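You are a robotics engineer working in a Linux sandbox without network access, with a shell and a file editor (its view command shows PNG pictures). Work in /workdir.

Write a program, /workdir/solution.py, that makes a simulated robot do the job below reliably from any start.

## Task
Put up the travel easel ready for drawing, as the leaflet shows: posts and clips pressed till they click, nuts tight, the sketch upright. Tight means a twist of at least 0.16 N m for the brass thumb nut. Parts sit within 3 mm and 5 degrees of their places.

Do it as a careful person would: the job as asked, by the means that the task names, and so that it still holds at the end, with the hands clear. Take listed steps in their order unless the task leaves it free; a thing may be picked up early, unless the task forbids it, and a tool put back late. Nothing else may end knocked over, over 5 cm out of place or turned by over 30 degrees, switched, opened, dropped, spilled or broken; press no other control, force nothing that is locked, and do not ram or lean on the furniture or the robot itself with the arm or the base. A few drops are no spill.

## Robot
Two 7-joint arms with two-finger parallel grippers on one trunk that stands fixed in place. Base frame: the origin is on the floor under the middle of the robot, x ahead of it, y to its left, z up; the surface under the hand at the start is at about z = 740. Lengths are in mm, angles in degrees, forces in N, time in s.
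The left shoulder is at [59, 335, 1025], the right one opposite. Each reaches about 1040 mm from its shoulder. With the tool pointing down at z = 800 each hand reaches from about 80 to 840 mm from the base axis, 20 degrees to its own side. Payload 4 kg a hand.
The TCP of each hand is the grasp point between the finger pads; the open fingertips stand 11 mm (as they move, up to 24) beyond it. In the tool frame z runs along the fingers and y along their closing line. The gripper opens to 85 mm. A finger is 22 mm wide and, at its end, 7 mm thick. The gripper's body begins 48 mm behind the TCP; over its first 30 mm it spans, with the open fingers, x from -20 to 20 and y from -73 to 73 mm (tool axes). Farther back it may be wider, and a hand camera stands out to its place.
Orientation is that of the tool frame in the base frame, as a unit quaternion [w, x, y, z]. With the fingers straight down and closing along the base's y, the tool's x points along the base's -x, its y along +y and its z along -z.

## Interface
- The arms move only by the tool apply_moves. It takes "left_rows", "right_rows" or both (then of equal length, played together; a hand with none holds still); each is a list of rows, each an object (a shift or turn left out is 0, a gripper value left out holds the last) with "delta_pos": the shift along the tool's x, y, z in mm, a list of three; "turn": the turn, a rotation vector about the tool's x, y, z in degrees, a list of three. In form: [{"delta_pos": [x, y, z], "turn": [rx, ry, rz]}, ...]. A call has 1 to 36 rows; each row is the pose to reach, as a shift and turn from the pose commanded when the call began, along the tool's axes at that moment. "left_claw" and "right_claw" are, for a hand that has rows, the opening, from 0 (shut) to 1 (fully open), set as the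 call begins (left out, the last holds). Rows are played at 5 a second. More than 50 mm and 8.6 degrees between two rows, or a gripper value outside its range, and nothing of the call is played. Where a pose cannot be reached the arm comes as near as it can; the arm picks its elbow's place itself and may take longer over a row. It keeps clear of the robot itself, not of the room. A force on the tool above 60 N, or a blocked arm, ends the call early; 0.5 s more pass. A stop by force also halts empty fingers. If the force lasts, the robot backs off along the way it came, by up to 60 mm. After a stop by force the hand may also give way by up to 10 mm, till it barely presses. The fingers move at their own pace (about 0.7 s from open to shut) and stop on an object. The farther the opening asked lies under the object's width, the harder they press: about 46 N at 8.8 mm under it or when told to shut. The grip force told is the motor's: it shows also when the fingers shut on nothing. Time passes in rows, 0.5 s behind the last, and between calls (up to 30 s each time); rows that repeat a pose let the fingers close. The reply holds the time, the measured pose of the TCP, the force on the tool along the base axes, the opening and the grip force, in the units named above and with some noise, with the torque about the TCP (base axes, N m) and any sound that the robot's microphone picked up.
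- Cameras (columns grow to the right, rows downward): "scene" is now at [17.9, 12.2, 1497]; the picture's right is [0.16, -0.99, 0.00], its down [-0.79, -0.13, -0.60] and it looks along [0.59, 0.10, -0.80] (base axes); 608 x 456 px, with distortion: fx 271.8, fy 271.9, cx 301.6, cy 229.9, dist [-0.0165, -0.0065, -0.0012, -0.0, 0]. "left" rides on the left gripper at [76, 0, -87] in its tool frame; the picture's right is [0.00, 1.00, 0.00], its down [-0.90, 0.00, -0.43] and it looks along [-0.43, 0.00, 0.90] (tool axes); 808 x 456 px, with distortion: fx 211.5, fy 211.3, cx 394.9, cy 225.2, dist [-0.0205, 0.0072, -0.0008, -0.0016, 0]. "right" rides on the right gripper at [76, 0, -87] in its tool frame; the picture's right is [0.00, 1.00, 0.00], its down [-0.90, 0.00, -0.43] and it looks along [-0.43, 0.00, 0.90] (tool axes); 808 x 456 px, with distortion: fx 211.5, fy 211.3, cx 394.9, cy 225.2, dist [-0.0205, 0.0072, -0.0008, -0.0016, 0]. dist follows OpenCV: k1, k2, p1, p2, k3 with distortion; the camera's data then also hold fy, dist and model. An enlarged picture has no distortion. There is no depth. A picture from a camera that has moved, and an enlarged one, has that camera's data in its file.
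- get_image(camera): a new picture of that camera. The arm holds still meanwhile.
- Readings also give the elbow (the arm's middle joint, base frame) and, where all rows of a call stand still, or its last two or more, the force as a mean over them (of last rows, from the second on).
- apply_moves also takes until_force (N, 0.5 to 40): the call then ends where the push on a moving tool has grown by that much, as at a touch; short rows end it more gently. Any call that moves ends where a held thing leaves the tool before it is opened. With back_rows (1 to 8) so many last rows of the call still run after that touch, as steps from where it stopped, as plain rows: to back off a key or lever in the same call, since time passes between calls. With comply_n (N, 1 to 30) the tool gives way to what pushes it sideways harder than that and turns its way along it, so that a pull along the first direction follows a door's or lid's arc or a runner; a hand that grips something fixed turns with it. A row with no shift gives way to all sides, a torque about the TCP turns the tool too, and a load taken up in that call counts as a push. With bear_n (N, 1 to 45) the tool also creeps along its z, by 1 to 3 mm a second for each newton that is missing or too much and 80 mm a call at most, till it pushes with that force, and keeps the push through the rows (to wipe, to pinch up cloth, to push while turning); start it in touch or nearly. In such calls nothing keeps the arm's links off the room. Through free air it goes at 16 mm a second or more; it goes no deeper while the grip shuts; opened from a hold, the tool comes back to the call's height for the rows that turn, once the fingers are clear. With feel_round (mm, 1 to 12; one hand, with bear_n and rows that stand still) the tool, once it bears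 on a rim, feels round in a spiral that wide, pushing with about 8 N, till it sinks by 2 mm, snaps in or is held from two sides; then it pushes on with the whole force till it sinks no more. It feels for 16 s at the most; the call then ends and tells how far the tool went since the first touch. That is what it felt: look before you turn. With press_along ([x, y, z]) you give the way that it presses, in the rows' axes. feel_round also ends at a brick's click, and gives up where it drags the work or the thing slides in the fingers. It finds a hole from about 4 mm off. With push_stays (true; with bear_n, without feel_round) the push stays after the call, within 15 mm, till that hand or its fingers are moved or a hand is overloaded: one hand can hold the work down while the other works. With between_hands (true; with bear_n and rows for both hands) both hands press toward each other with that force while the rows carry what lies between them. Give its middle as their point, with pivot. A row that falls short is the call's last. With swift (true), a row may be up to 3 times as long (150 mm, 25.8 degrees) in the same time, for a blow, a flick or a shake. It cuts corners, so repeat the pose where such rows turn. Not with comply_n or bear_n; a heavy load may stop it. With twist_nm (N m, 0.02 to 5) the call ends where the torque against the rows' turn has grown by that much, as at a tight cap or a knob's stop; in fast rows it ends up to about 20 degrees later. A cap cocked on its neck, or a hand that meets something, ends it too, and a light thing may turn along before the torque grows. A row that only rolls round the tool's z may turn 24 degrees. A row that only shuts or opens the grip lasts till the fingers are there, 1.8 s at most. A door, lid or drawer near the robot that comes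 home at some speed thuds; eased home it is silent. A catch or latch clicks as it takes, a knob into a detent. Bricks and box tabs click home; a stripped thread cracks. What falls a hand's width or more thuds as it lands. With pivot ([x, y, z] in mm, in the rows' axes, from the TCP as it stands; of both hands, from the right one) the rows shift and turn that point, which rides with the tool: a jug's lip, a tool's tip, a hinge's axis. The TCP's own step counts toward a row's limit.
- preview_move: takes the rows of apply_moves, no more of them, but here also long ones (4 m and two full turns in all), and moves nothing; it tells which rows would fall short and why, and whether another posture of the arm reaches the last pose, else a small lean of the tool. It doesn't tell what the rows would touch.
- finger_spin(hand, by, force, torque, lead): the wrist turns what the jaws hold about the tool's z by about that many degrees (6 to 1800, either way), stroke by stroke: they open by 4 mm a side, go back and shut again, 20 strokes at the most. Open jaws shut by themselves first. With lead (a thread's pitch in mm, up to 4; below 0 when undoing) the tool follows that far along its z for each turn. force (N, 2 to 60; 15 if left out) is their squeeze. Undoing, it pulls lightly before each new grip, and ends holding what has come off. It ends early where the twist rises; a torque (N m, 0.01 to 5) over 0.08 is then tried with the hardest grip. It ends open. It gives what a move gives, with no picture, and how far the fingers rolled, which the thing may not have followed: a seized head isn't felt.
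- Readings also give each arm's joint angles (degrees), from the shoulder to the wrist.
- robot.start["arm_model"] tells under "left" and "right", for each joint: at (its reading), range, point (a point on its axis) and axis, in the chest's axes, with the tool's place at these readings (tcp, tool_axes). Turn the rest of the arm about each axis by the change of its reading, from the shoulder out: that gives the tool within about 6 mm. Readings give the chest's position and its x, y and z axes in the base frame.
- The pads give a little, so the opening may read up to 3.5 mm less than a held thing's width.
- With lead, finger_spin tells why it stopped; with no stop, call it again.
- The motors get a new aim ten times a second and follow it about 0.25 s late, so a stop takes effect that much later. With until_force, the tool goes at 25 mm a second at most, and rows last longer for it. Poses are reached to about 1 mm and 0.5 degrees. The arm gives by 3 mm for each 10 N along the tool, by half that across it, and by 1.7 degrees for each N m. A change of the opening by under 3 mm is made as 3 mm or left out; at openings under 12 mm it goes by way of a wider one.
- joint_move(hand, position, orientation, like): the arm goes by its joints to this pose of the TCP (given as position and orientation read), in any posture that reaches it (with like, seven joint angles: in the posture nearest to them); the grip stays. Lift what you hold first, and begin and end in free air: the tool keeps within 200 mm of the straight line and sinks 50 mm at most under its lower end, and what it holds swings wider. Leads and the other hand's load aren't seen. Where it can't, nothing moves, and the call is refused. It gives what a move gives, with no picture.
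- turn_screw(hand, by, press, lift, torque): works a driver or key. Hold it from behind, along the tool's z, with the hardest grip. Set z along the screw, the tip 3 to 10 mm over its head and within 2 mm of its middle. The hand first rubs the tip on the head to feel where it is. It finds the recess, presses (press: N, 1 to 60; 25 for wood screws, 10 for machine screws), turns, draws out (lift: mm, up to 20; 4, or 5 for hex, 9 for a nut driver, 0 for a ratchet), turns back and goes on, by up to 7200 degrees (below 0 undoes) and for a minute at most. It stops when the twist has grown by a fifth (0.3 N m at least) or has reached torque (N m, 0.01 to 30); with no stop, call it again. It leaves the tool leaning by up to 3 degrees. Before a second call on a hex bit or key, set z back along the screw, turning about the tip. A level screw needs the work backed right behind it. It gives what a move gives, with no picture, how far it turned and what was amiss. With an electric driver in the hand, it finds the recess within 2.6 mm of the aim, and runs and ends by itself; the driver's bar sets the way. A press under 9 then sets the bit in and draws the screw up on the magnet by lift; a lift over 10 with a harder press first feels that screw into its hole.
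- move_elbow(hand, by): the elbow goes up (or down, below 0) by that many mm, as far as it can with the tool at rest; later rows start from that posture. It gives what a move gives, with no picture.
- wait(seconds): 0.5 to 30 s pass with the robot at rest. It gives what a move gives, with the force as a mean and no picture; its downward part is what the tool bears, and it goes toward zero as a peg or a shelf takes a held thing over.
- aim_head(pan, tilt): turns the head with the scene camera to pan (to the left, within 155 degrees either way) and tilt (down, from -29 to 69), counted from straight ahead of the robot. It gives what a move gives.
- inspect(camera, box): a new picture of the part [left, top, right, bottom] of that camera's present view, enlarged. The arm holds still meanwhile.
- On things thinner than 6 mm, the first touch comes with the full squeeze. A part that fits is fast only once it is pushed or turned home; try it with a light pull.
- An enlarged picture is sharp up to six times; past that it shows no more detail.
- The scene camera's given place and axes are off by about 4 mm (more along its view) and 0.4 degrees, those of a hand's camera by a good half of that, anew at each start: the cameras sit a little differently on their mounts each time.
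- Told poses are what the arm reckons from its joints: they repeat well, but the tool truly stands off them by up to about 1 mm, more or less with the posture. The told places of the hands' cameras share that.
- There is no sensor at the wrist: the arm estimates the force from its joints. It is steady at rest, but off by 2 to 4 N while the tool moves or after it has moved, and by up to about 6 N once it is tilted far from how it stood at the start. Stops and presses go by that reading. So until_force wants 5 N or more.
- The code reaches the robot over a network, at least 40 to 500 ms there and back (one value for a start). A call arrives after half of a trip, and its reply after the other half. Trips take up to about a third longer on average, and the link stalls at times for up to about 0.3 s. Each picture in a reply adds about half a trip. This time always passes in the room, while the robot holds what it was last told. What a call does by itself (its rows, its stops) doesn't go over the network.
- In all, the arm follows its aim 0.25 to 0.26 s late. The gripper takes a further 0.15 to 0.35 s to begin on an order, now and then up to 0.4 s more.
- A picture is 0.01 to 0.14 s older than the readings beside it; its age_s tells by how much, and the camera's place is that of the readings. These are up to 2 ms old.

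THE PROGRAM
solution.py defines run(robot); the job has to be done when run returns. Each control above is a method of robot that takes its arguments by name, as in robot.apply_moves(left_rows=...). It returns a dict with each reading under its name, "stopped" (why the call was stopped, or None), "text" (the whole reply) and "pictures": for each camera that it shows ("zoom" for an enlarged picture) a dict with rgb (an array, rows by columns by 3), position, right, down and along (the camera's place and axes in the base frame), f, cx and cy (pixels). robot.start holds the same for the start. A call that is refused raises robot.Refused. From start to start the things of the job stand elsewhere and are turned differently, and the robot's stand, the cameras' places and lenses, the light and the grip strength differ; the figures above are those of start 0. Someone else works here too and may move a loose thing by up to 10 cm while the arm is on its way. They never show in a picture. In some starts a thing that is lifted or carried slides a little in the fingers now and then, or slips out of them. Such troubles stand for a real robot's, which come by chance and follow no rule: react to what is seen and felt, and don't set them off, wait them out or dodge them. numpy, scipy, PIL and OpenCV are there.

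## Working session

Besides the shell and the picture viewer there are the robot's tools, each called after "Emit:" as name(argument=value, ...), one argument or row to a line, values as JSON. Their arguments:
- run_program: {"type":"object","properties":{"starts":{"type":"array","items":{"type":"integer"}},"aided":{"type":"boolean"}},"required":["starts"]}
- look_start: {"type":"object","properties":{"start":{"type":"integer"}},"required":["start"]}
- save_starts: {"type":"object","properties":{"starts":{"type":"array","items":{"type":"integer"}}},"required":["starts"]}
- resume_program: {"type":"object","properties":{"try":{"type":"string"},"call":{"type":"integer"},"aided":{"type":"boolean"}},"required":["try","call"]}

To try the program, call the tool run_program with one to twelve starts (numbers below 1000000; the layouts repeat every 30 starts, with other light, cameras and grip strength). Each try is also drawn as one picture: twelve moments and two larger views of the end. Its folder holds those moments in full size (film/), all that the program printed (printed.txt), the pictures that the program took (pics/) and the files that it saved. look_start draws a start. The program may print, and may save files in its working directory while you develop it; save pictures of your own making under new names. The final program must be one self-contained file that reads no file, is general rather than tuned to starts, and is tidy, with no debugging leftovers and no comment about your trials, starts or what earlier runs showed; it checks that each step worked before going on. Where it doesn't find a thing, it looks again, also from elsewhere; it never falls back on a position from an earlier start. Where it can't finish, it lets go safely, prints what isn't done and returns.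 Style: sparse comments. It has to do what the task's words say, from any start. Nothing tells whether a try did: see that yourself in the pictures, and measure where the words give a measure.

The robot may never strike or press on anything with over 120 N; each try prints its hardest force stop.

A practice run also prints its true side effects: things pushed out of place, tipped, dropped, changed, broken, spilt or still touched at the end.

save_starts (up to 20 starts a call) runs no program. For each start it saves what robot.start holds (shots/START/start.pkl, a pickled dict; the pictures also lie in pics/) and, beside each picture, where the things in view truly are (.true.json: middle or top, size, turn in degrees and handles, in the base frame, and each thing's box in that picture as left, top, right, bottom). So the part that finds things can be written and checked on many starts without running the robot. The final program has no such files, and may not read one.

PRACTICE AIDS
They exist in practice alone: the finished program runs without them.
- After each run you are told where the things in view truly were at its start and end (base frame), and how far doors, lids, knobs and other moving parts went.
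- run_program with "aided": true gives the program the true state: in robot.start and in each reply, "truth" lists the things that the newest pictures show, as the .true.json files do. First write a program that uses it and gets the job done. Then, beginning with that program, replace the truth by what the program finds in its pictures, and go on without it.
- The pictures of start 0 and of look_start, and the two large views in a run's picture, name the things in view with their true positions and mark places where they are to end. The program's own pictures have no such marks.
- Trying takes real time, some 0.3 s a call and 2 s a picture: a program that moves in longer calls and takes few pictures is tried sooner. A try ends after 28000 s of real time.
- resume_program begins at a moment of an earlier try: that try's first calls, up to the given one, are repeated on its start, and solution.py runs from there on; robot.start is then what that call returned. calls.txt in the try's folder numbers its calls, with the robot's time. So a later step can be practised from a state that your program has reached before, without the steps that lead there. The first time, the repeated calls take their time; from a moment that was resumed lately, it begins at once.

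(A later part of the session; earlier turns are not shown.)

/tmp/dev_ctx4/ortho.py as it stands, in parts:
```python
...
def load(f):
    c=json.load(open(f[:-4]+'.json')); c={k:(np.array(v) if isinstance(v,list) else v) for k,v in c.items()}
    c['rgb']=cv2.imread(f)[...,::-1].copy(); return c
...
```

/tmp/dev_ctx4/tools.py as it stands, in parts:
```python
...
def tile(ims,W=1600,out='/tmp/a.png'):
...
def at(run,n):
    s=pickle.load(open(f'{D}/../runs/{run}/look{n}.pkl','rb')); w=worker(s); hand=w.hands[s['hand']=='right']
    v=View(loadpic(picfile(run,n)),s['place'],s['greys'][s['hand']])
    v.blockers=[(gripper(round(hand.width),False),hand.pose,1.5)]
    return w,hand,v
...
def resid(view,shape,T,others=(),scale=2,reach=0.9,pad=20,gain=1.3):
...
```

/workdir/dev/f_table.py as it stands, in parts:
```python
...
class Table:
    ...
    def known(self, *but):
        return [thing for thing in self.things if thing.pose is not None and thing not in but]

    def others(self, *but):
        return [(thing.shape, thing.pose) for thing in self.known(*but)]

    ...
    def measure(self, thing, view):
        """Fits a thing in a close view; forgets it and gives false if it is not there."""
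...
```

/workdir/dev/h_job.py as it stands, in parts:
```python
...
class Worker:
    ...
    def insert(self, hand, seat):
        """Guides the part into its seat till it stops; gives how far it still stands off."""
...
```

```bash
cd /workdir/dev && cat i_steps.py z_trace.py build.py ed.py
```

```text
# ---------------------------------------------------------------- the leaflet's steps

SIDES = (('left', -1), ('right', 1))
LEDGE = RAMP @ shift(0, STUD_Y, ARM_THICK)
PENCIL = LEDGE @ shift(0, -13.2, LEDGE_THICK + 3.5)
STANDING, LADDER_WIDTH = 53.0, 60.0
STARTED, IN_PLACE = 12.0, 2.7


def leaning(kind, place, slant):
    """A sheet that stands against the ledge, raised by slant from its place."""
    return place @ shift(y=SHAPES[kind].corners[:, 2].max() * np.sin(np.radians(slant))) @ turn(X, slant)


def sheet_seat(kind, place):
    length = SHAPES[kind].corners[:, 1].max()
    upright = shift(*carry(place, (0, length, 0))) @ shift(0, -LADDER_WIDTH / 2, 12 - length) @ UPRIGHT
    return Seat(f'the {kind}', kind, place, 16, Z, leaning(kind, place @ shift(y=0.5), STANDING), upright)


STEPS = [
    *POSTS,
    Seat('the rail', 'rail', shift(0, POST_Y, DECK + COLLAR), TALL_RISE + 11 - COLLAR),
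    *(Seat(f'the {side} arm', 'arm', RAMP @ shift(x * POST_X), 10) for side, x in SIDES),
    Seat('the ledge', 'ledge', LEDGE, 29),
    *(Seat(f'the {side} nut', 'nut', LEDGE @ shift(x * POST_X, 0, LEDGE_THICK), 5, None,
           LEDGE @ shift(x * POST_X, 0, LEDGE_THICK + 6)) for side, x in SIDES),
    sheet_seat('board', FACE),
    sheet_seat('pad', FACE @ shift(z=6)),
    *(Seat(f'the {side} clip', 'clip', FACE @ shift(x * NOTCH_X, NOTCH_Y, 7.5), 24, FACE[:3, 1],
           FACE @ shift(x * NOTCH_X, NOTCH_Y + 9.5, 7.5)) for side, x in SIDES),
    Seat('the eraser', 'eraser', shift(177, -15, DECK - 12), 12),
    Seat('the bottle', 'bottle', shift(177, -66, DECK - 14), 14),
    Seat('the pencil', 'pencil', PENCIL, 0, Z, shift(*PENCIL[:3, 3] + 9 * Z)),
]


def prods(face, depth, leans):
    """Poses of the shut fingers whose side, depth from their tips, lies on a face; its y leads inward."""
    return np.array([face @ turn(Y, side) @ turn(X, lean) @ shift(y=-11) @ turn(Z, yaw) @ DOWN
                     @ shift(z=depth - fingertip(0))
                     for side, lean, yaw in itertools.product((0, -15, 15, -30, 30), leans, (-90, 90))])


class Builder(Worker):
    """Fits the parts to the easel. A fit_ method lets the part go in its seat, a fasten_ one makes it fast."""

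    catches = 0

    @property
    def fast(self):
        return self.rig.catches > self.catches

    def press_home(self, hand, way, forces):
        """Pushes harder and harder till the part clicks or something gives way."""
        travel = 0
        for force in forces:
            if not self.fast and travel < 4 + 0.25 * force:
                travel += hand.press(way, force)
        hand.press(way, 1.5)

    def tighten(self, hand):
        for _ in range(4):
            if self.rig.call('finger_spin', hand=hand.name, by=1800, lead=1, torque=0.22)['stopped']:
                break

    def fit_plain(self, hand, seat):
        self.insert(hand, seat)
        self.let_go(hand)

    def fit_post(self, hand, seat):
        self.insert(hand, seat)
        self.press_home(hand, -Z, (17, 24, 30))
        self.let_go(hand)

    def fasten_post(self, seat):
        """Presses on the post's peg with the shut fingers."""
        home = self.easel.pose @ seat.place
        peg = shift(*carry(home, max(self.part.shape.corners, key=lambda corner: corner[2])))
        hand, T = self.reach_for([peg @ yaw @ turn(Y, lean) @ DOWN @ shift(z=-fingertip(0))
                                  for yaw in yaws(12) for lean in (0, -12, 12)], 0, 1)
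        hand.line(moved(T, 15 * Z), 0)
        hand.feel(moved(T, -3 * Z), 7)
        self.press_home(hand, -Z, (25, 35, 45))
        hand.withdraw()
        hand.jaws(85)
        return hand

    def fit_nut(self, hand, seat):
        self.insert(hand, seat)
        self.tighten(hand)
        self.let_go(hand)

    def fasten_nut(self, seat):
        """Grips the nut where it stands on its stud and turns it on."""
        grips, home = GRIPS['nut'], self.easel.pose @ seat.place
        width = round(grips.widths[0] + SPARE)
        nut = home @ shift(z=np.clip(carry(inv(home), self.part.pose[:3, 3])[2], 0, 7))
        hand, T = self.reach_for(nut @ grips.poses[grips.leans == 0], width, 1.5)
        hand.line(T @ shift(z=-25), width)
        hand.feel(T, 9)
        self.tighten(hand)
        hand.withdraw()
        return hand

    def fit_sheet(self, hand, seat):
        """Stands the sheet against the ledge and lowers it as it leans on the rear finger."""
        self.insert(hand, seat)
        E, length = self.easel.pose, hand.thing.shape.corners[:, 1].max()
        start = inv(E) @ hand.pose
        rear = int(start[1, 1] < 0)
        finger = gripper(round(LADDER_WIDTH)).solids[1 - rear]
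        tops = [carry(leaning(seat.kind, seat.place, slant), (0, length, 0)) for slant in np.linspace(STANDING, 0, 19)]
        tops += [tops[-1] + Y * back for back in (2, 4)]
        overlap = tops[0][2] - carry(start, finger)[:, 2].min()
        upright, poses = swing(start[:3, 1] * (1 - 2 * rear), Y), []
        for k, top in enumerate(tops[3:], 1):
            T = shift(*start[:3, 3]) @ pose(rotvec=upright * min(k / 6, 1)) @ shift(*-start[:3, 3]) @ start
            T = moved(T, Z * (top[2] - np.interp(k, (0, 8), (overlap, 13)) - carry(T, finger)[:, 2].min()))
            T = moved(T, Y * (LADDER_WIDTH * (rear - 0.5) + carry(inv(T), top)[1]) / T[1, 1])
            if seat.kind == 'pad':
                T = moved(T, Z * max(1.5 - carry(inv(seat.place) @ T, finger)[:, 2].min(), 0) / FACE[2, 2])
            poses.append(E @ T)
        hand.jaws(22)
        hand.thing.pose, hand.thing = E @ seat.place, None
        hand.follow(poses, LADDER_WIDTH)
        hand.withdraw()

    fit_board = fit_pad = fit_sheet

    def fit_clip(self, hand, seat):
        tool, out = self.offer(hand, seat)
        hand.line(moved(tool, out * (seat.depth - 4)))
        hand.feel(tool, 8, slow=10)
        self.let_go(hand)

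    def fasten_clip(self, seat):
        """One hand pushes on the clip's spine while the other stands against the ledge below it."""
        E, x = self.easel.pose, seat.place[0, 3]
        out = E[:3, :3] @ seat.out
        spine = E @ FACE @ shift(x, NOTCH_Y + 1.6, 5.5) @ turn(Z, 180)
        pushes = list(self.choices(prods(spine @ shift(y=-12), 5, (0, 15, 30)), 0, 1))
        stands = list(self.choices(prods(E @ LEDGE @ shift(x, -23.5, 25), 16, (0, -12, -25)), 0, 0))
        pairs = [(a + b + 3 * ramp(gap(gripper(0), A, carry(B, gripper(0).skin(20)[:, :3])), 40, 15), first, A, second, B)
                 for (a, first, A), (b, second, B) in itertools.product(pushes, stands) if first is not second]
        if not pairs:
            raise Trouble('the hands cannot both reach the easel')
        _, pusher, push, holder, stand = min(pairs, key=lambda pair: pair[0])
        self.park(but=pusher)
        self.travel(pusher, moved(push, out * 6) @ shift(z=-35), 0)
        self.travel(holder, moved(stand, -out * 6) @ shift(z=-35), 0)
        holder.line(moved(stand, -out * 6), step=10)
        holder.line(stand)
        pusher.line(moved(push, out * 6), step=10)
        pusher.feel(moved(push, -out * 14), 7)
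        self.press_home(pusher, -out, (14, 22, 30, 38, 45))
        for hand, away in ((pusher, out), (holder, -out)):
            hand.line(moved(hand.pose, away * 8))
            hand.withdraw()
        self.park(but=pusher)
        pusher.jaws(85)
        return pusher

    def fit_pencil(self, hand, seat):
        tool, out = self.offer(hand, seat)
        hand.feel(tool, 7)
        self.let_go(hand)

    def check(self, seat, hand=None):
        """Looks at the part in its seat; gives how far it is off, in mm or in steps of 1.6 degrees."""
        thing = self.part
        thing.pose, thing.lying = self.easel.pose @ seat.place, False
        middle = carry(thing.pose, thing.shape.middle)
        view = hand.look(thing.corners(30)) if hand else self.look_from_above(middle, 180 + thing.shape.radius)
        self.measure_easel(view, middle)
        home, others = self.easel.pose @ seat.place, self.table.others(thing)
        axes, give = home @ shift(*thing.shape.middle), (2, 2, 2, 1.5, 1.5, 1.5)
        fit = Fit(thing.shape, home, [view], others, give, axes)
        if not fit.good:
            fit = wide_fit(thing.shape, home, view, others, give, (9, 9, 7, 0, 0, 6), axes)
        if not fit.good:
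            self.table.forget(thing)
            return np.inf
        thing.pose = fit.pose
        off, ray = carry(fit.pose, thing.shape.middle) - axes[:3, 3], unit(axes[:3, 3] - view.place[:3, 3])
        return max(np.linalg.norm(off - 0.5 * ray * (off @ ray)), apart(home, fit.pose)[1] / 1.6)

    def attempt(self, seat, again):
        """Goes on with a step from where it stands."""
        kind = seat.kind.split()[-1]
        fit, fasten = getattr(self, 'fit_' + kind, self.fit_plain), getattr(self, 'fasten_' + kind, None)
        self.empty_hands()
        if self.easel.pose is None:
            self.find_lost()
        off = self.check(seat) if self.part else np.inf
        if off > (STARTED if fasten else IN_PLACE):
            self.part = self.part if np.isfinite(off) else None
            if again and not self.part or self.table.lacks(seat.kind):
                self.find_lost(seat.kind)
            hand, chosen = self.bring(seat, self.part)
            self.part, self.catches = hand.thing, self.rig.catches
            fit(hand, chosen)
            off = 0 if fasten and not self.fast else self.check(seat, hand)
        if fasten and off < STARTED and (off > IN_PLACE or not self.fast):
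            off = self.check(seat, fasten(seat))
        if off > IN_PLACE or fasten and not self.fast:
            raise Trouble('it is not in its place' if off > IN_PLACE else 'it is not fast')
        self.table.attach(self.part, seat.place)

    def put(self, seat):
        """Does one step of the leaflet; false if it could not be done."""
        self.part, self.failed = None, []
        for again in range(8):
            self.tried = None
            try:
                self.attempt(seat, again)
                return True
            except Trouble as trouble:
                print(f'{seat.name}: {trouble}')
                self.failed += [self.tried] if self.tried else []
        return False


def run(robot):
    builder = Builder(robot)
    with contextlib.suppress(Trouble):
        builder.take_stock()
    done = list(itertools.takewhile(builder.put, STEPS))
    for tidy in (builder.empty_hands, builder.park):
        with contextlib.suppress(Trouble):
            tidy()
    missing = ', '.join(seat.name for seat in STEPS[len(done):])
    print(f'Not done: {missing}.' if missing else 'The easel is ready.')


# ---------------------------------------------------------------- DEV TRACE (not in the final program)
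import pickle, base64, time, traceback, os, sys, zlib
np.set_printoptions(precision=1, suppress=True, linewidth=200)
_L = dict(n=0, pic=0, f=None, views=[], fits=[], t0=time.time(), step='')
def log(*a):
    if _L['f'] is None: _L['f'] = open('log.txt', 'w')
    print(*a, file=_L['f'], flush=True)
def _p(T): return f"{np.round(T[:3,3],1)} r{np.round(rotvec(T),1)}"
_call = Rig.call
def _traced_call(self, method, **a):
    _L['n'] += 1
    try:
        r = _call(self, method, **a)
    except Trouble as e:
        _L['n'] -= 1
        log('   refused', method, e); raise
    if method != 'inspect':
        opts = {k: (len(v) if 'rows' in k else np.round(v, 2).tolist() if not isinstance(v, str) else v) for k, v in a.items()}
        s = f"   #{_L['n']} {method} {opts}"
        side = a.get('hand') or ('left' if 'left_rows' in a else 'right' if 'right_rows' in a else None)
        if side and 'left_position' in r:
            s += f" t{r['time_s']:.0f} p{r[side+'_position']} F{r[side+'_wrist_force']} w{r[side+'_width']} g{r[side+'_gripper_force']} j{[round(x) for x in r[side+'_joint angles']]}".replace(', ', ',')
        if r.get('stopped'): s += f" STOP {r['stopped']}"
        extra = [l for l in r['text'].splitlines() if not l.startswith(('time_s', 'left_', 'right_', 'chest', 'head pan', 'left joints', 'right joints'))]
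        if extra and not (method == 'preview_move' and 'short' not in r['text']): s += ' | ' + ' / '.join(extra)[:420]
        log(s)
    return r
Rig.call = _traced_call
def _overlay(view, items, name):
    im = np.clip(view.image * 140, 0, 255).astype('u1')[..., ::-1].copy()
    for k, (sh, T) in enumerate(items):
        rows, outl, _ = visible_edges(view, sh, T, [(s, t, 0) for j, (s, t) in enumerate(items) if j != k])
        for p, o in zip(view.project(carry(T, rows[:, :3]))[0], outl):
            cv2.circle(im, tuple((p * 16).astype(int)), 14, (0, 255, 0) if o else (255, 0, 255), -1, cv2.LINE_AA, 4)
    cv2.imwrite(f"v{_L['n']:04d}_{name.replace(' ', '_')}.jpg", im, [cv2.IMWRITE_JPEG_QUALITY, 88])
_look = Hand.look
def _traced_look(self, *a, **k):
    v = _look(self, *a, **k); _L['views'].append((v, _L['n']))
    if hasattr(_L['w'], 'table'): pickle.dump(dict(_state(_L['w']), hand=self.name, place=v.place), open(f"look{_L['n']}.pkl", 'wb'))
    return v
Hand.look = _traced_look
_fit = Fit.__init__
def _traced_fit(self, shape, *a, **k):
    _fit(self, shape, *a, **k); self.shape = shape; _L['fits'].append(self)
Fit.__init__ = _traced_fit
def _state(w):
    t = w.table
    kinds = {id(s): k for k, s in SHAPES.items()}
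    return dict(things=[(x.kind, x.pose, x.lying, t.things.index(x.carrier) if x.carrier in t.things else None, x.slot) for x in t.things],
                members=[(kinds[id(s)], T) for s, T in t.members], spots=t.seen_spots, head=w.head_error, sightings=w.sightings, greys=w.rig.greys,
                lenses={n: dict(f=p['f'], cx=p['cx'], cy=p['cy'], shape=p['rgb'].shape) for n, p in w.rig.lenses.items()},
                last={k: v for k, v in w.rig.last.items() if k not in ('pictures', 'text', 'truth')}, n=_L['n'],
                hands=[(h.mount, t.things.index(h.thing) if h.thing in t.things else None, h.held) for h in w.hands])
def _restore(w, s):
    t = w.table
    t.things = [Thing(k) for k, *_ in s['things']]
    for x, (k, T, lying, c, slot) in zip(t.things, s['things']):
        x.pose, x.lying, x.carrier, x.slot = T, lying, None if c is None else t.things[c], slot
    t.easel = w.easel = t.things[0]
    t.members = [(SHAPES[k], T) for k, T in s['members']]
    if len(t.members) > 1: t.easel.shape = Shape.union(t.members)
    t.seen_spots, w.head_error, w.sightings = s['spots'], s['head'], s.get('sightings', [])
    for h, (m, k, held) in zip(w.hands, s['hands']):
        h.mount, h.thing, h.held = m, None if k is None else t.things[k], held
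def _dump(w, name):
    items = w.table.others() + [(h.thing.shape, h.pose @ h.held) for h in w.hands if h.thing and h.held is not None]
    for v, n in _L['views']:
        keep, _L['n'] = _L['n'], n
        _overlay(v, items, name); _L['n'] = keep
    _L['views'] = []
def _wrap(cls, name, after=None):
    f = getattr(cls, name)
    def g(self, *a, **k):
        what = ' '.join(str(getattr(x, 'name', None) or getattr(x, 'kind', '')) for x in a)
        log(f"> {name} {what}")
        if name != 'put': _L['fits'] = []
        try:
            r = f(self, *a, **k)
        except Trouble as e:
            log(f"! {name}: {e}"); _dump(self, 'fail_' + name); raise
        finally:
            if name in ('measure_load', 'measure_easel', 'check', 'locate', 'verify', 'take'):
                log('     fits', ' '.join(f'{x.support:.2f}/{x.tint:.2f}' for x in _L['fits'][:14]))
        if after: after(self, r, *a)
        return r
    setattr(cls, name, g)
_line = Hand.feel
def _traced_feel(self, *a, **k):
    if _L['views']: _dump(_L['w'], 'pre')
    r = _line(self, *a, **k); log(f'     feel left {r:.1f}'); return r
Hand.feel = _traced_feel
def _after_load(w, r, hand, *a): log('     held', _p(hand.held))
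def _after_easel(w, r, *a): log('     easel', _p(w.easel.pose)); _dump(w, 'easel')
def _after_take(w, r, hand, *a): log('     took', r, _p(hand.held) if hand.thing else ''); _dump(w, 'take')
def _after_check(w, r, *a):
    f = _L['fits'][-1]; log('     check', a[0].name, 'off', round(float(r), 1), np.round(f.change, 1), round(f.support, 2), round(f.tint, 2))
    _dump(w, 'check')
for _n, _a in dict(take=_after_take, measure_load=_after_load, measure_easel=_after_easel, insert=None, lay_down=None, let_go=None,
                   find_lost=None, check=_after_check, put=None, fasten_clip=None, fasten_nut=None, fasten_post=None, send_home=None).items():
    if hasattr(Builder, _n): _wrap(Builder, _n, _a)
_plan = Plan.__init__
def _traced_plan(self, *a, **k):
    t = time.time(); _plan(self, *a, **k)
    log(f"   plan {self.thing.kind} at {np.round(self.thing.pose[:3,3])} cost {self.cost:.1f} {time.time()-t:.1f}s", [(int(s), int(e), 'LR'[h], int(self.grips.leans[g]), round(float(self.costs[s, h, g]), 1), round(float(self.costs[e, h, g]), 1)) for s, e, h, g in self.legs])
Plan.__init__ = _traced_plan
_init, _stock, _put = Builder.__init__, Builder.take_stock, Builder.put
class _Done(BaseException): pass
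def _traced_init(self, robot):
    _L['w'] = self
    if not RESUME: return _init(self, robot)
    s = pickle.loads(zlib.decompress(base64.b64decode(RESUME)))
    def rig_init(rig, robot):
        rig.robot, rig.last, rig.greys, rig.catches = robot, s['last'], s['greys'], 0
        rig.lenses = {n: dict(p, rgb=np.zeros(p['shape'], 'u1')) for n, p in s['lenses'].items()}
    Rig.__init__ = rig_init
    _init(self, robot); _restore(self, s); _L['n'] = s['n']
def _traced_stock(self):
    if not RESUME:
        _stock(self); _dump(self, 'stock')
        log('missing', [x.kind for x in self.table.things if x.pose is None])
        for x in self.table.known(): log('  ', x.kind, np.round(carry(x.pose, x.shape.middle)), round(heading(x.pose[:3, 0])))
def _traced_put(self, seat, *a, **k):
    k0 = [s.name for s in STEPS].index(seat.name)
    if k0 < FIRST: return True
    if not os.path.exists(f'state{k0}.pkl'): pickle.dump(_state(self), open(f'state{k0}.pkl', 'wb'))
    if k0 >= UNTIL: raise _Done()
    log(f"=== step {k0} {seat.name} call {_L['n']} real {time.time()-_L['t0']:.0f}")
    return _put(self, seat, *a, **k)
Builder.__init__, Builder.take_stock, Builder.put = _traced_init, _traced_stock, _traced_put
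_run = run
def run(robot):
    try:
        _run(robot)
    except _Done:
        pass
    except Exception:
        print(traceback.format_exc()[-900:]); log(traceback.format_exc())
    w = _L['w']
    pickle.dump(_state(w), open('state_end.pkl', 'wb'))
    if not os.path.exists(f'state{len(w.table.members)-1}.pkl') and not any(h.thing for h in w.hands):
        pickle.dump(_state(w), open(f'state{len(w.table.members)-1}.pkl', 'wb'))
    print(f"on easel: {len(w.table.members)-1}, calls {_L['n']}, real {time.time()-_L['t0']:.0f} s")
"""build.py final | dev [until] [run_dir first]"""
import sys, os, pickle, base64, zlib, glob
D=os.path.dirname(os.path.abspath(__file__))
src=''.join(open(f).read() for f in sorted(glob.glob(D+'/[a-j]_*.py')))
if sys.argv[1]!='final':
    until=int(sys.argv[2]) if len(sys.argv)>2 else 99
    resume,first='',0
    if len(sys.argv)>3:
        first=int(sys.argv[4]); raw=open(f'{D}/../runs/{sys.argv[3]}/state{first}.pkl','rb').read()
        resume=base64.b64encode(zlib.compress(raw)).decode(); print('resume', sys.argv[3], 'call', pickle.loads(raw)['n'])
    src+=f"\nUNTIL, FIRST, RESUME = {until}, {first}, {resume!r}\n"+open(D+'/z_trace.py').read()
    if os.path.exists(D+'/y_extra.py'): src+=open(D+'/y_extra.py').read()
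compile(src,'solution.py','exec')
open(D+'/../solution.py','w').write(src); print(len(src.splitlines()),'lines')
def sub(f,a,b,n=1):
    s=open(f).read(); assert s.count(a)>=1,(f,a); open(f,'w').write(s.replace(a,b,n))
def between(f,a,b,new):
    s=open(f).read(); i=s.index(a); j=s.index(b,i) if b else len(s); open(f,'w').write(s[:i]+new+s[j:])
```

```bash
cd /workdir/dev && cat tools.py dry.py t6.py lg.sh lg2.sh mont.py; ls ../runs; df -h /workdir | tail -1
```

```text
import sys, os, json, pickle, glob
D=os.path.dirname(os.path.abspath(__file__))
for f in sorted(os.path.basename(x) for x in glob.glob(D+'/[a-j]_*.py')):
    exec(compile(open(os.path.join(D,f)).read(),f,'exec'))
np.set_printoptions(precision=2,suppress=True,linewidth=160)
def loadpic(f):
    c=json.load(open(f[:-4]+'.json')); c={k:(np.array(v) if isinstance(v,list) else v) for k,v in c.items()}
    c['rgb']=cv2.imread(f)[...,::-1].copy(); return c
def mkview(f,corr=np.eye(4),grey=(118,121,124)):
    c=loadpic(f); v=View(c,frame(c['position'],c['down'],c['along'])@corr,grey); v.rgb=c['rgb']; return v
def overlay(view,items,scale=1,crop=True,rot=False,gain=1.3,pad=25):
    im=np.clip(view.image*120*gain,0,255).astype('u1')[...,::-1].copy() if not hasattr(view,'rgb') else np.clip(view.rgb[...,::-1]*float(gain),0,255).astype('u1')
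    im=cv2.resize(im,None,fx=scale,fy=scale,interpolation=cv2.INTER_CUBIC); U=[]
    for k,(sh,T) in enumerate(items):
        rows,outl,_=visible_edges(view,sh,T,[(s,t,0) for j,(s,t) in enumerate(items) if j!=k])
        uv=(view.project(carry(T,rows[:,:3]))[0]+0.5)*scale-0.5; U.append(uv)
        for p,o in zip(uv,outl): cv2.circle(im,tuple((p*16).astype(int)),12,(0,255,0) if o else (255,0,255),-1,cv2.LINE_AA,4)
    U=np.vstack(U) if U else []
    if crop and len(U):
        a=np.maximum(U.min(0)-pad,0).astype(int); b=(U.max(0)+pad).astype(int); im=im[a[1]:b[1],a[0]:b[0]]
    return np.ascontiguousarray(im[::-1,::-1]) if rot else im
def tile(ims,W=1600,out='/tmp/a.png'):
    rows=[[]]; w=0
    for i in ims:
        i=i[:,:W]
        if w+i.shape[1]>W: rows.append([]); w=0
        rows[-1].append(i); w+=i.shape[1]+3
    R=[]
    for r in rows:
        if not r: continue
        H=max(i.shape[0] for i in r); m=np.hstack([np.pad(i,((0,H-i.shape[0]+3),(0,3),(0,0))) for i in r])[:,:W]
        R.append(np.pad(m,((0,0),(0,W-m.shape[1]),(0,0))))
    cv2.imwrite(out,np.vstack(R))
def show(T): return f"{np.round(T[:3,3],2)} yaw {heading(T[:3,0]):.2f} tilt {angle(T[:3,2],Z):.2f}"
def survey(s,run='009'):
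    d=pickle.load(open(f'../runs/{run}_start{s}/survey.pkl','rb')); v=View(d['p'],camera_pose(d['p']),d['greys']['scene']); return v
COL=dict(wood=(0,110,255),pale=(160,255,255),brass=(0,255,0),blue=(255,0,0),green=(0,120,0),black=(255,0,255),white=(255,255,255),dark=(255,0,255))
def tintmap(v): return np.clip(sum(v.tints[k][...,None]*np.array(COL[k]) for k in v.tints if k in COL),0,255).astype('u1')
_tr=open(os.path.join(D,'z_trace.py')).read()
exec(_tr[_tr.index('def _restore'):_tr.index('def _dump')])
def worker(s):
    w=Builder.__new__(Builder); rig=w.rig=Rig.__new__(Rig); rig.last,rig.greys=s['last'],s['greys']
    w.hands=[Hand(rig,n) for n in ('left','right')]; w.table=Table(); w.failed=[]; _restore(w,s); return w
def at(run,n):
    s=pickle.load(open(f'{D}/../runs/{run}/look{n}.pkl','rb')); w=worker(s); hand=w.hands[s['hand']=='right']
    v=View(loadpic(picfile(run,n)),s['place'],s['greys'][s['hand']])
    v.blockers=[(gripper(round(hand.width),False),hand.pose,1.5)]
    return w,hand,v
def picfile(run,n):
    calls=[int(l.split()[0]) for l in open(f'{D}/../runs/{run}/calls.txt') if l.split()[-1]=='inspect']
    files=sorted(glob.glob(f'{D}/../runs/{run}/pics/*_zoom.png'),key=lambda f:int(os.path.basename(f).split('_')[0]))
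    return files[calls.index(n)-len(calls)]
def resid(view,shape,T,others=(),scale=2,reach=0.9,pad=20,gain=1.3):
    im=cv2.resize(np.clip(view.image*120*gain,0,255).astype('u1')[...,::-1],None,fx=scale,fy=scale,interpolation=cv2.INTER_CUBIC)
    pts,planes,weight,pixel,_=find_edges(view,shape,T,[(s,a,0.6) for s,a in others],reach)
    P=carry(T,pts); miss=(P*planes[:,:3]).sum(1)+planes[:,3]; uv=(view.project(P)[0]+.5)*scale-.5
    for p,m,w,px in zip(uv,miss,weight,pixel):
        c=(255,0,0) if w==0 else (0,255,0) if abs(m)<np.hypot(.4,1.2*px) else (0,0,255)
        cv2.circle(im,tuple((p*16).astype(int)),20 if w!=0.35 else 12,c,-1,cv2.LINE_AA,4)
    a=np.maximum(uv.min(0)-pad,0).astype(int); b=(uv.max(0)+pad).astype(int); return im[a[1]:b[1],a[0]:b[0]]
"""dry.py run_dir... : kinematic dry run of the job from a saved state0 (perfect vision, min-norm IK)."""
import sys, time, pickle, numpy as np
exec(open('/workdir/dev/tools.py').read())
AM=pickle.load(open('/workdir/shots/0/start.pkl','rb'))['arm_model']
class Arm:
    def __init__(s,n):
        m=AM[n]; s.at,s.ax,s.pt,s.rg=(np.array(m[k],float) for k in ('at','axis','point','range'))
        s.T0=np.eye(4); s.T0[:3,:3]=np.array(m['tool_axes']).T; s.T0[:3,3]=m['tcp']; s.T0=frame(s.T0[:3,3],s.T0[:3,1],s.T0[:3,2]); s.q=s.at.copy(); s.w=85.
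    def fk(s,q):
        R=Rotation.from_rotvec(unit(s.ax)*(q-s.at)[:,None],degrees=True).as_matrix(); M=shift(z=1024.6); A=[];P=[]
        for r,a,p in zip(R,s.ax,s.pt):
            A.append(M[:3,:3]@a); P.append(carry(M,p)); S=np.eye(4); S[:3,:3]=r; S[:3,3]=p-r@p; M=M@S
        T=M@s.T0; A=np.array(A); return T,np.vstack([np.cross(A,T[:3,3]-np.array(P)).T/400,A.T])
    def ik(s,q,G,n=12):
        for _ in range(n):
            T,J=s.fk(q); e=np.r_[(G-T)[:3,3]/400,np.radians(rotvec(G@inv(T)))]
            if np.abs(e).max()<5e-4: break
            free=np.ones(7)
            for _ in range(2):
                Jf=J*free; d=np.degrees(Jf.T@np.linalg.solve(Jf@Jf.T+1e-4*np.eye(6),e)); d*=min(1,10/np.abs(d).max())
                bad=(q+d<s.rg[:,0])|(q+d>s.rg[:,1])
                if not bad.any(): break
                free[bad]=0
            q=np.clip(q+d,*s.rg.T)
        return q,max(apart(s.fk(q)[0],G))
    def play(s,rows):
        T=s.fk(s.q)[0]; q=s.q; worst=0; Q=[]
        for r in rows:
            q,e=s.ik(q,T@pose(r['delta_pos'],r['turn'])); worst=max(worst,e); Q.append(q)
        return q,worst,np.array(Q)
class Fake:
    class Refused(Exception): pass
    def __init__(s): s.arms={n:Arm(n) for n in ('left','right')}; s.n=0; s.ext=np.zeros(7); s.minj2=99; s.jm=0; s.short=0
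    def reply(s,text='',stopped=None):
        r={'text':text,'stopped':stopped,'chest position':[0,0,1024.6]}
        for n,a in s.arms.items():
            T=a.fk(a.q)[0]; x,y,z,w=Rotation.from_matrix(T[:3,:3]).as_quat()
            r.update({n+'_position':T[:3,3],n+'_orientation':[w,x,y,z],n+'_width':a.w,n+'_wrist_force':[0,0,0],n+'_joint angles':a.q})
        return r
    def preview_move(s,**k):
        (n,rows),=k.items(); e=s.arms[n[:-5]].play(rows)[1]; s.short+=e>3
        return {'text':'short' if e>3 else ''}
    def apply_moves(s,**k):
        s.n+=1; n='left' if 'left_rows' in k else 'right'; a=s.arms[n]; rows=k[n+'_rows']
        assert 1<=len(rows)<=36,len(rows)
        P=[np.eye(4)]+[pose(r['delta_pos'],r['turn']) for r in rows]
        for A,B in zip(P,P[1:]): d,t=apart(A,B); assert d<50 and t<8.6,(d,t)
        a.q,e,Q=a.play(rows); s.ext=np.maximum(s.ext,np.abs(Q).max(0)); s.minj2=min(s.minj2,Q[:,1].min())
        if n+'_claw' in k:
            w=85*k[n+'_claw']; a.w=s.between if w<s.between<a.w+1 else w
        return s.reply('heard: snap' if k.get('bear_n',0)>20 else '')
    between=-1
    def finger_spin(s,**k): s.arms[k['hand']].w=34; return s.reply('rose to the torque','twist')
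    def aim_head(s,**k): return s.reply()
    def joint_move(s,hand,position,orientation,like):
        w,x,y,z=orientation; a=s.arms[hand]; s.jm+=1
        a.q=a.ik(np.array(like,float),pose(position,Rotation.from_quat([x,y,z,w]).as_rotvec(degrees=True)),60)[0]; return s.reply()
class Fit:
    def __init__(s,shape,T,*a,**k): s.pose,s.good,s.support,s.score=T,True,1,1
def best_fit(kind,shape,T,*a,**k): return Fit(shape,T)
class V: place=shift(0,0,1500)
Hand.look=lambda s,p:V
Worker.overview=lambda s:(s.park(),V)[1]
Table.review=lambda s,v:None
def _fl(s,v,*a):
    for t in s.things:
        if t.pose is None and t.last is not None: t.pose=t.last
Table.find_lost=_fl
_take=Worker.take
def take(s,hand,thing,grip,width):
    s.rig.robot.between=width; s.legs+=1
    try: return _take(s,hand,thing,grip,width)
    finally: s.rig.robot.between=-1
Worker.take=take
_plan=Plan.__init__
def plan(s,*a,**k): _plan(s,*a,**k); PL.append(s)
Plan.__init__=plan
def dry(state,name,first=0,verbose=False,edit=None):
    global PL
    w=worker(state); f=Fake(); w.rig.robot=f; w.rig.catches=0; w.part=None; w.tried=None
    if edit: edit(w)
    for h in w.hands: h.untangle(h.home)
    f.jm=0; out=[]; t0=time.time()
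    miss=[t.kind for t in w.table.things if t.pose is None]
    for seat in STEPS[first:]:
        w.legs=0; PL=[]; ok=w.put(seat)
        c=[p.cost for p in PL[:len([t for t in w.table.things if t.kind==seat.kind])+ok]]
        out.append(f"{min(c or [-1]):.0f}"+"'"*(w.legs-1)+('' if ok else 'X'))
        if verbose: print(seat.name,ok,w.legs,[h.reading('joint angles').round() for h in w.hands])
        if not ok: break
    print(name,' '.join(out),'| j',f.ext.round().astype(int),'minJ2',round(f.minj2),'jm',f.jm,'short',f.short,f'{time.time()-t0:.0f}s',miss or '',flush=True)
if __name__=='__main__':
    for r in sys.argv[1:]: dry(pickle.load(open(f'/workdir/runs/{r}/state0.pkl','rb')),r)
from tools import *
import time,re
# refit every take of sheets offline
for run in sys.argv[2:]:
    L=open(f'../runs/{run}/log.txt').read().split('\n')
    looks=sorted(int(os.path.basename(f)[4:-4]) for f in glob.glob(f'../runs/{run}/look*.pkl'))
    for i,l in enumerate(L):
        m=re.match(r'> take \w+ (.*?) *$',l)
        if m and re.search(sys.argv[1],m[1]):
            n0=next(int(x.split()[0][1:]) for x in L[i:] if x.startswith('   #')); n=next(k for k in looks if k>n0)
            w,hand,v=at(run,n)
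            th=min((t for t in w.table.known() if t.kind==m[1]),key=lambda t:np.linalg.norm(t.middle-hand.pose[:3,3]))
            keep=[]; f0=Fit.__init__
            def f(self,*a,**k): f0(self,*a,**k); keep.append(self)
            Fit.__init__=f; t0=time.time(); m0=th.middle; ok=w.table.measure(th,v); Fit.__init__=f0
            print(run,n,th.kind,ok,th.middle.round(1) if ok else '',(th.middle-m0).round(1) if ok else '',' '.join(f'{x.support:.2f}' for x in keep[:12]),f'{time.time()-t0:.1f}s')
#!/bin/bash
# lg.sh run [from-pattern] : compact log
cd /workdir/runs/$1; awk -v p="${2:-=== step}" 'index($0,p){f=1} f' log.txt | grep -v "^  File\|^    [a-z~_]\|preview_move {'[a-z_]*': [0-9]*}$" | sed "s/apply_moves //; s/'//g; s/left_rows: /L/; s/right_rows: /R/; s/left_claw/claw/; s/right_claw/claw/" | cut -c1-${3:-230}
#!/bin/bash
# lg2.sh run from to : terse log between call numbers
cd /workdir/runs/$1; awk -v a="$2" -v b="$3" '$1 ~ /^#/ && substr($1,2)+0 >= a {f=1} f{ if ($1 ~ /^#/ && substr($1,2)+0 > b) exit; print}' log.txt | grep -v "^  File\|^    [a-z~_]\|preview_move {'[a-z_]*': [0-9]*}$\|^> \(measure\|let_go\|put\|insert\|check\)" | sed "s/apply_moves //; s/'//g; s/left_rows: /L/; s/right_rows: /R/; s/left_claw/claw/; s/right_claw/claw/; s/ t[0-9]* p/ p/; s/the commanded pose is now the measured one//g; s/the force on the tool changed by as much as was asked/touch/g; s/| stopped in row.*touch;//; s/stopped in row//; s/^  *//" | if [ -z "$5" ]; then sed 's/ j\[[-0-9,]*\]//'; else cat; fi | cut -c1-${4:-200}
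import sys, cv2, numpy as np
# mont.py out cols scale rot files...
out, cols, sc, rot = sys.argv[1], int(sys.argv[2]), float(sys.argv[3]), int(sys.argv[4])
ims=[]
for f in sys.argv[5:]:
    im=cv2.imread(f)
    if rot: im=np.ascontiguousarray(im[::-1,::-1])
    im=cv2.resize(im,None,fx=sc,fy=sc,interpolation=cv2.INTER_AREA if sc<1 else cv2.INTER_CUBIC)
    cv2.putText(im,f.split('/')[-1][:-4],(3,13),0,0.45,(0,255,255),1)
    ims.append(im)
H=max(i.shape[0] for i in ims); W=max(i.shape[1] for i in ims)
rows=(len(ims)+cols-1)//cols
M=np.zeros((rows*H,cols*W,3),np.uint8)
for k,i in enumerate(ims): M[k//cols*H:k//cols*H+i.shape[0],k%cols*W:k%cols*W+i.shape[1]]=i
cv2.imwrite(out,M)
002_start1
004_start0
005_start0
006_start0
007_start0
008_start0
009_start1
009_start11
009_start18
009_start24
009_start27
009_start9
010_start1
011_start1
012_start1
013_start1
014_start1
015_start1
016_start1
017_start1
018_start1
019_start1
020_start0
020_start11
020_start24
020_start9
021_start11
021_start24
021_start30
021_start9
/dev/vda        252G  2.1G   80G   3% /
```

```bash
cd /workdir/dev && python3 t6.py 'pad|board' 021_start24 021_start9 021_start11 020_start0; cat > /tmp/q1.py <<'E'
import sys; sys.path.insert(0,'/workdir/dev')
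from tools import *
ims=[]
for run,n,kind in (('021_start24',273,'pad'),('021_start24',289,'pad')):
    try:
        w,hand,v=at(run,n)
    except Exception as e: print(e); continue
    th=[t for t in w.table.known() if t.kind==kind][0]
    w.table.measure(th,v)
    ims.append(resid(v,th.shape,th.pose,w.table.others(th,th.carrier),scale=1.5,pad=60))
tile(ims)
E
python3 /tmp/q1.py
```

```text
021_start24 273 board True [515.3 429.2 824.5] [-1.2 -4.4 -0. ] 0.50 0.75 0.75 0.62 0.73 0.75 0.4s
021_start24 289 pad True [497.3 377.9 820. ] [ 0.1 -4.9 -0. ] 0.27 0.76 0.71 0.61 0.76 0.71 0.2s
021_start9 226 board True [470.  402.2 824.2] [ 3.4 -6.  -0. ] 0.53 0.78 0.62 0.78 0.77 0.62 0.2s
021_start9 243 pad True [475.7 347.8 819.6] [ 4.  -6.5 -0. ] 0.24 1.00 0.72 0.65 0.2s
021_start11 253 board True [483.3 504.6 824.5] [-1.  -2.1  0. ] 0.81 0.79 0.66 0.61 0.82 0.62 0.2s
021_start11 270 pad True [508.7 457.  820. ] [-1.  -2.1 -0. ] 1.00 0.0s
020_start0 230 board True [517.7 532.9 824.4] [  0.  -10.5  -0. ] 0.49 0.73 0.54 0.70 0.65 0.57 0.3s
020_start0 247 pad True [512.2 477.6 819.9] [ -1.8 -11.5  -0. ] 0.34 0.80 0.52 0.56 0.80 0.56 0.2s
```

View /tmp/a.png

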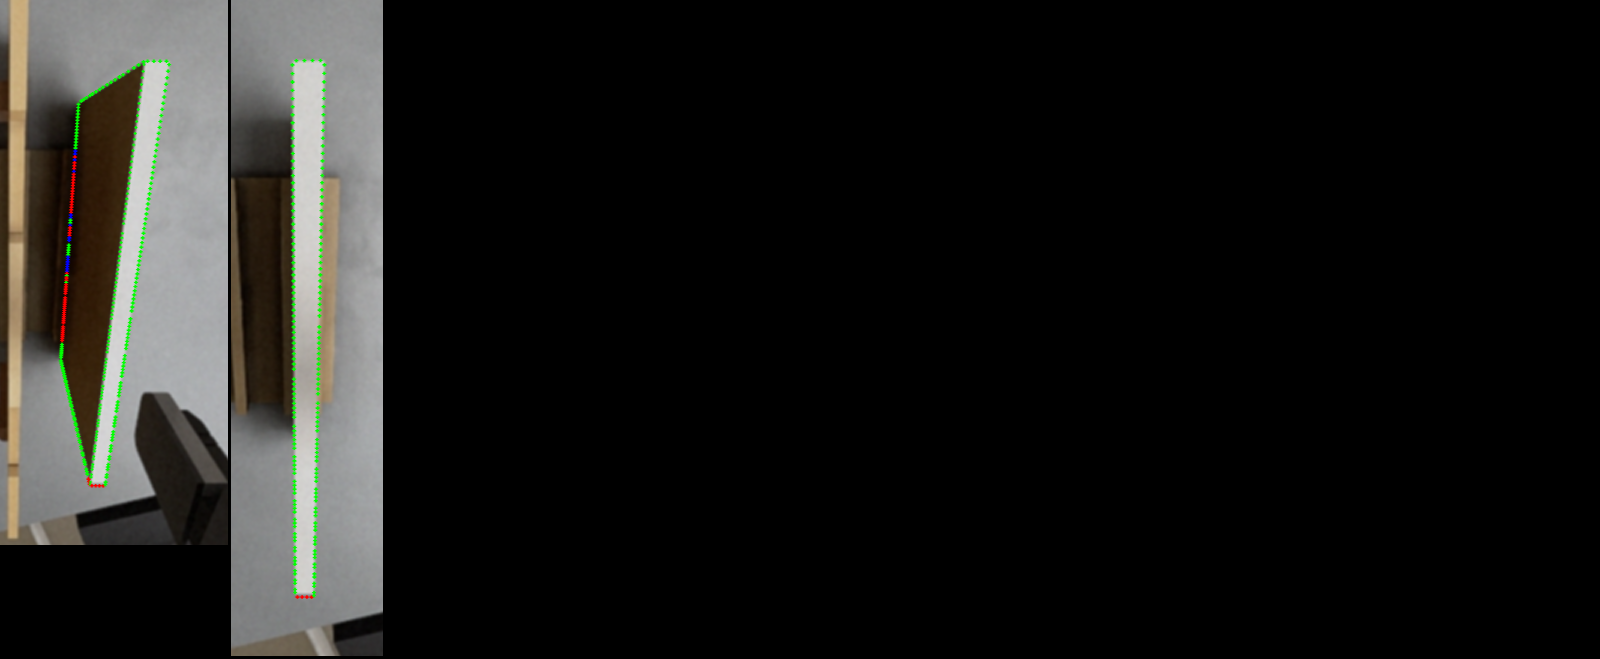

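```bash
cd /workdir && python3 - <<'E'
import json,glob
f=sorted(glob.glob('shots/0/pics/*scene*.true.json'))[0]
d=json.load(open(f)); print(type(d)); 
for t in (d if isinstance(d,list) else d.get('things',d)): print(json.dumps(t)[:260])
E
```

```text
<class 'dict'>
{"name": "travel easel base", "centre": [603.0, 119.0, 751.0], "size": [328.0, 180.0, 22.0], "yaw": -97.0, "tilt": 0, "foot_top_z": [740.0, 762.0], "box": [243, 193, 345, 255]}
{"name": "easel cross rail", "centre": [567.0, 327.0, 746.0], "size": [266.0, 34.0, 12.0], "yaw": -1.0, "tilt": 0, "foot_top_z": [740.0, 752.0], "box": [218, 195, 253, 257]}
{"name": "sloping easel arm", "centre": [392.0, -270.0, 762.0], "size": [20.0, 188.0, 44.0], "yaw": 171.0, "tilt": 0, "foot_top_z": [740.0, 784.0], "box": [383, 282, 450, 309]}
{"name": "sloping easel arm", "centre": [564.0, -154.0, 762.0], "size": [20.0, 188.0, 44.0], "yaw": -91.0, "tilt": 0, "foot_top_z": [740.0, 784.0], "box": [372, 218, 379, 268]}
{"name": "easel ledge", "centre": [553.0, 392.0, 752.0], "size": [280.0, 42.0, 25.0], "yaw": 3.0, "tilt": 0, "foot_top_z": [740.0, 765.0], "box": [198, 193, 234, 260]}
{"name": "notched plywood board", "centre": [518.0, 534.0, 824.0], "size": [280.0, 14.0, 157.0], "yaw": -6.0, "tilt": 0, "foot_top_z": [746.0, 903.0], "box": [129, 166, 188, 260]}
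{"name": "spiral drawing pad", "centre": [512.0, 480.0, 820.0], "size": [212.0, 9.0, 148.0], "yaw": -6.0, "tilt": 0, "foot_top_z": [746.0, 894.0], "box": [153, 177, 205, 255]}
{"name": "green drafting pencil", "centre": [439.0, 185.0, 756.0], "size": [172.0, 8.0, 7.0], "yaw": -84.0, "tilt": 0, "foot_top_z": [752.0, 759.0], "box": [240, 256, 295, 261]}
{"name": "blue gum eraser", "centre": [705.0, -315.0, 753.0], "size": [40.0, 14.0, 26.0], "yaw": -159.0, "tilt": 0, "foot_top_z": [740.0, 766.0], "box": [416, 208, 426, 221]}
{"name": "sealed sepia bottle", "centre": [493.0, -360.0, 776.0], "size": [29.0, 29.0, 72.0], "yaw": 12.0, "tilt": 0, "foot_top_z": [740.0, 812.0], "box": [437, 258, 453, 274]}
{"name": "short easel post", "centre": [507.0, -276.0, 750.0], "size": [20.0, 20.0, 56.0], "yaw": 178.0, "tilt": 90, "foot_top_z": [740.0, 760.0], "box": [409, 254, 421, 269]}
{"name": "short easel post", "centre": [437.0, 12.0, 750.0], "size": [20.0, 20.0, 56.0], "yaw": 104.0, "tilt": 90, "foot_top_z": [740.0, 760.0], "box": [313, 262, 330, 275]}
{"name": "tall easel post", "centre": [556.0, -215.0, 804.0], "size": [26.0, 20.0, 120.0], "yaw": 0.0, "tilt": 0, "foot_top_z": [744.0, 864.0], "box": [393, 224, 407, 248]}
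{"name": "tall easel post", "centre": [604.0, -215.0, 804.0], "size": [26.0, 20.0, 120.0], "yaw": -90.0, "tilt": 0, "foot_top_z": [744.0, 864.0], "box": [391, 211, 406, 235]}
{"name": "brass thumb nut", "centre": [430.0, -136.0, 746.0], "size": [24.0, 24.0, 13.0], "yaw": 179.0, "tilt": 0, "foot_top_z": [740.0, 753.0], "box": [365, 273, 374, 281]}
{"name": "brass thumb nut", "centre": [449.0, -60.0, 746.0], "size": [24.0, 24.0, 13.0], "yaw": -145.0, "tilt": 0, "foot_top_z": [740.0, 753.0], "box": [341, 264, 350, 272]}
```

```bash
cd /workdir && python3 - <<'E'
import json,glob,numpy as np
for s in range(30):
    f=sorted(glob.glob(f'shots/{s}/pics/*scene*.true.json'))[0]
    d=json.load(open(f)); L=[v for v in d.values() if isinstance(v,list)][0] if 'things' not in d else d['things']
    g=lambda n:[t for t in L if n in t['name']]
    b,p,e=g('board'),g('pad'),g('base')
    if b and p:
        b,p=b[0],p[0]; a=np.radians(b['yaw']); o=np.subtract(p['centre'],b['centre'])[:2]
        print(s,'board',b['centre'][:2],b['yaw'],b['tilt'],'pad',p['yaw'],p['tilt'],np.round([o@[np.cos(a),np.sin(a)],o@[-np.sin(a),np.cos(a)]]),'base',e[0]['centre'][:2],e[0]['yaw'],len(L))
    else: print(s,len(L),[t['name'] for t in b+p])
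E
```

```text
0 board [518.0, 534.0] -6.0 0 pad -6.0 0 [ -0. -54.] base [603.0, 119.0] -97.0 16
1 board [597.0, 537.0] -8.0 0 pad -8.0 0 [ -1. -55.] base [650.0, 108.0] -83.0 16
2 board [593.0, 368.0] 7.0 0 pad 7.0 0 [ -1. -53.] base [562.0, -50.0] -90.0 16
3 board [681.0, 506.0] -2.0 0 pad -2.0 0 [ -1. -54.] base [563.0, 67.0] -88.0 16
4 board [455.0, 390.0] 18.0 0 pad 18.0 0 [ -1. -54.] base [421.0, -29.0] -93.0 16
5 board [420.0, 573.0] 7.0 0 pad 7.0 0 [ -2. -54.] base [461.0, 125.0] -90.0 16
6 board [429.0, 473.0] 14.0 0 pad 14.0 0 [ -1. -54.] base [472.0, 44.0] -96.0 16
7 board [504.0, 461.0] -22.0 0 pad -22.0 0 [ -2. -55.] base [521.0, -5.0] -88.0 16
8 board [512.0, 541.0] -11.0 0 pad -11.0 0 [ -1. -54.] base [464.0, 109.0] -90.0 16
9 board [470.0, 402.0] 5.0 0 pad 5.0 0 [ -1. -54.] base [564.0, -39.0] -80.0 16
10 board [467.0, 495.0] 11.0 0 pad 11.0 0 [ -1. -54.] base [575.0, 58.0] -98.0 16
11 board [483.0, 505.0] 28.0 0 pad 28.0 0 [ -2. -55.] base [552.0, 45.0] -89.0 16
12 board [675.0, 562.0] -15.0 0 pad -15.0 0 [ -1. -54.] base [558.0, 123.0] -89.0 16
13 board [412.0, 455.0] -5.0 0 pad -5.0 0 [ -0. -54.] base [504.0, -3.0] -98.0 16
14 board [547.0, 578.0] 7.0 0 pad 7.0 0 [ -1. -54.] base [469.0, 147.0] -89.0 16
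15 board [456.0, 613.0] 11.0 0 pad 11.0 0 [ -1. -54.] base [420.0, 159.0] -90.0 16
16 board [531.0, 504.0] -22.0 0 pad -22.0 0 [ -1. -53.] base [610.0, 50.0] -87.0 16
17 board [654.0, 554.0] 5.0 0 pad 5.0 0 [ -1. -53.] base [572.0, 112.0] -95.0 16
18 board [647.0, 372.0] -7.0 0 pad -7.0 0 [ -1. -54.] base [570.0, -41.0] -90.0 16
19 board [451.0, 374.0] 0.0 0 pad 0.0 0 [ -1. -54.] base [478.0, -28.0] -90.0 16
20 board [584.0, 513.0] 5.0 0 pad 5.0 0 [ -1. -54.] base [605.0, 72.0] -77.0 16
21 board [610.0, 464.0] -9.0 0 pad -9.0 0 [ -1. -54.] base [512.0, -2.0] -91.0 16
22 board [481.0, 484.0] 11.0 0 pad 11.0 0 [ -1. -54.] base [422.0, 62.0] -94.0 16
23 board [569.0, 522.0] -9.0 0 pad -9.0 0 [ -1. -54.] base [462.0, 106.0] -88.0 16
24 board [515.0, 430.0] -20.0 0 pad -20.0 0 [ -0. -54.] base [420.0, 9.0] -90.0 16
25 board [405.0, 559.0] -4.0 0 pad -4.0 0 [ -1. -54.] base [415.0, 103.0] -88.0 16
26 board [521.0, 438.0] 17.0 0 pad 17.0 0 [ -1. -54.] base [412.0, -5.0] -90.0 16
27 board [549.0, 594.0] -23.0 0 pad -23.0 0 [ -1. -55.] base [521.0, 166.0] -88.0 16
28 board [616.0, 580.0] -19.0 0 pad -19.0 0 [ -2. -53.] base [600.0, 158.0] -95.0 16
29 board [503.0, 468.0] -20.0 0 pad -20.0 0 [ -2. -54.] base [489.0, 14.0] -101.0 16
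```

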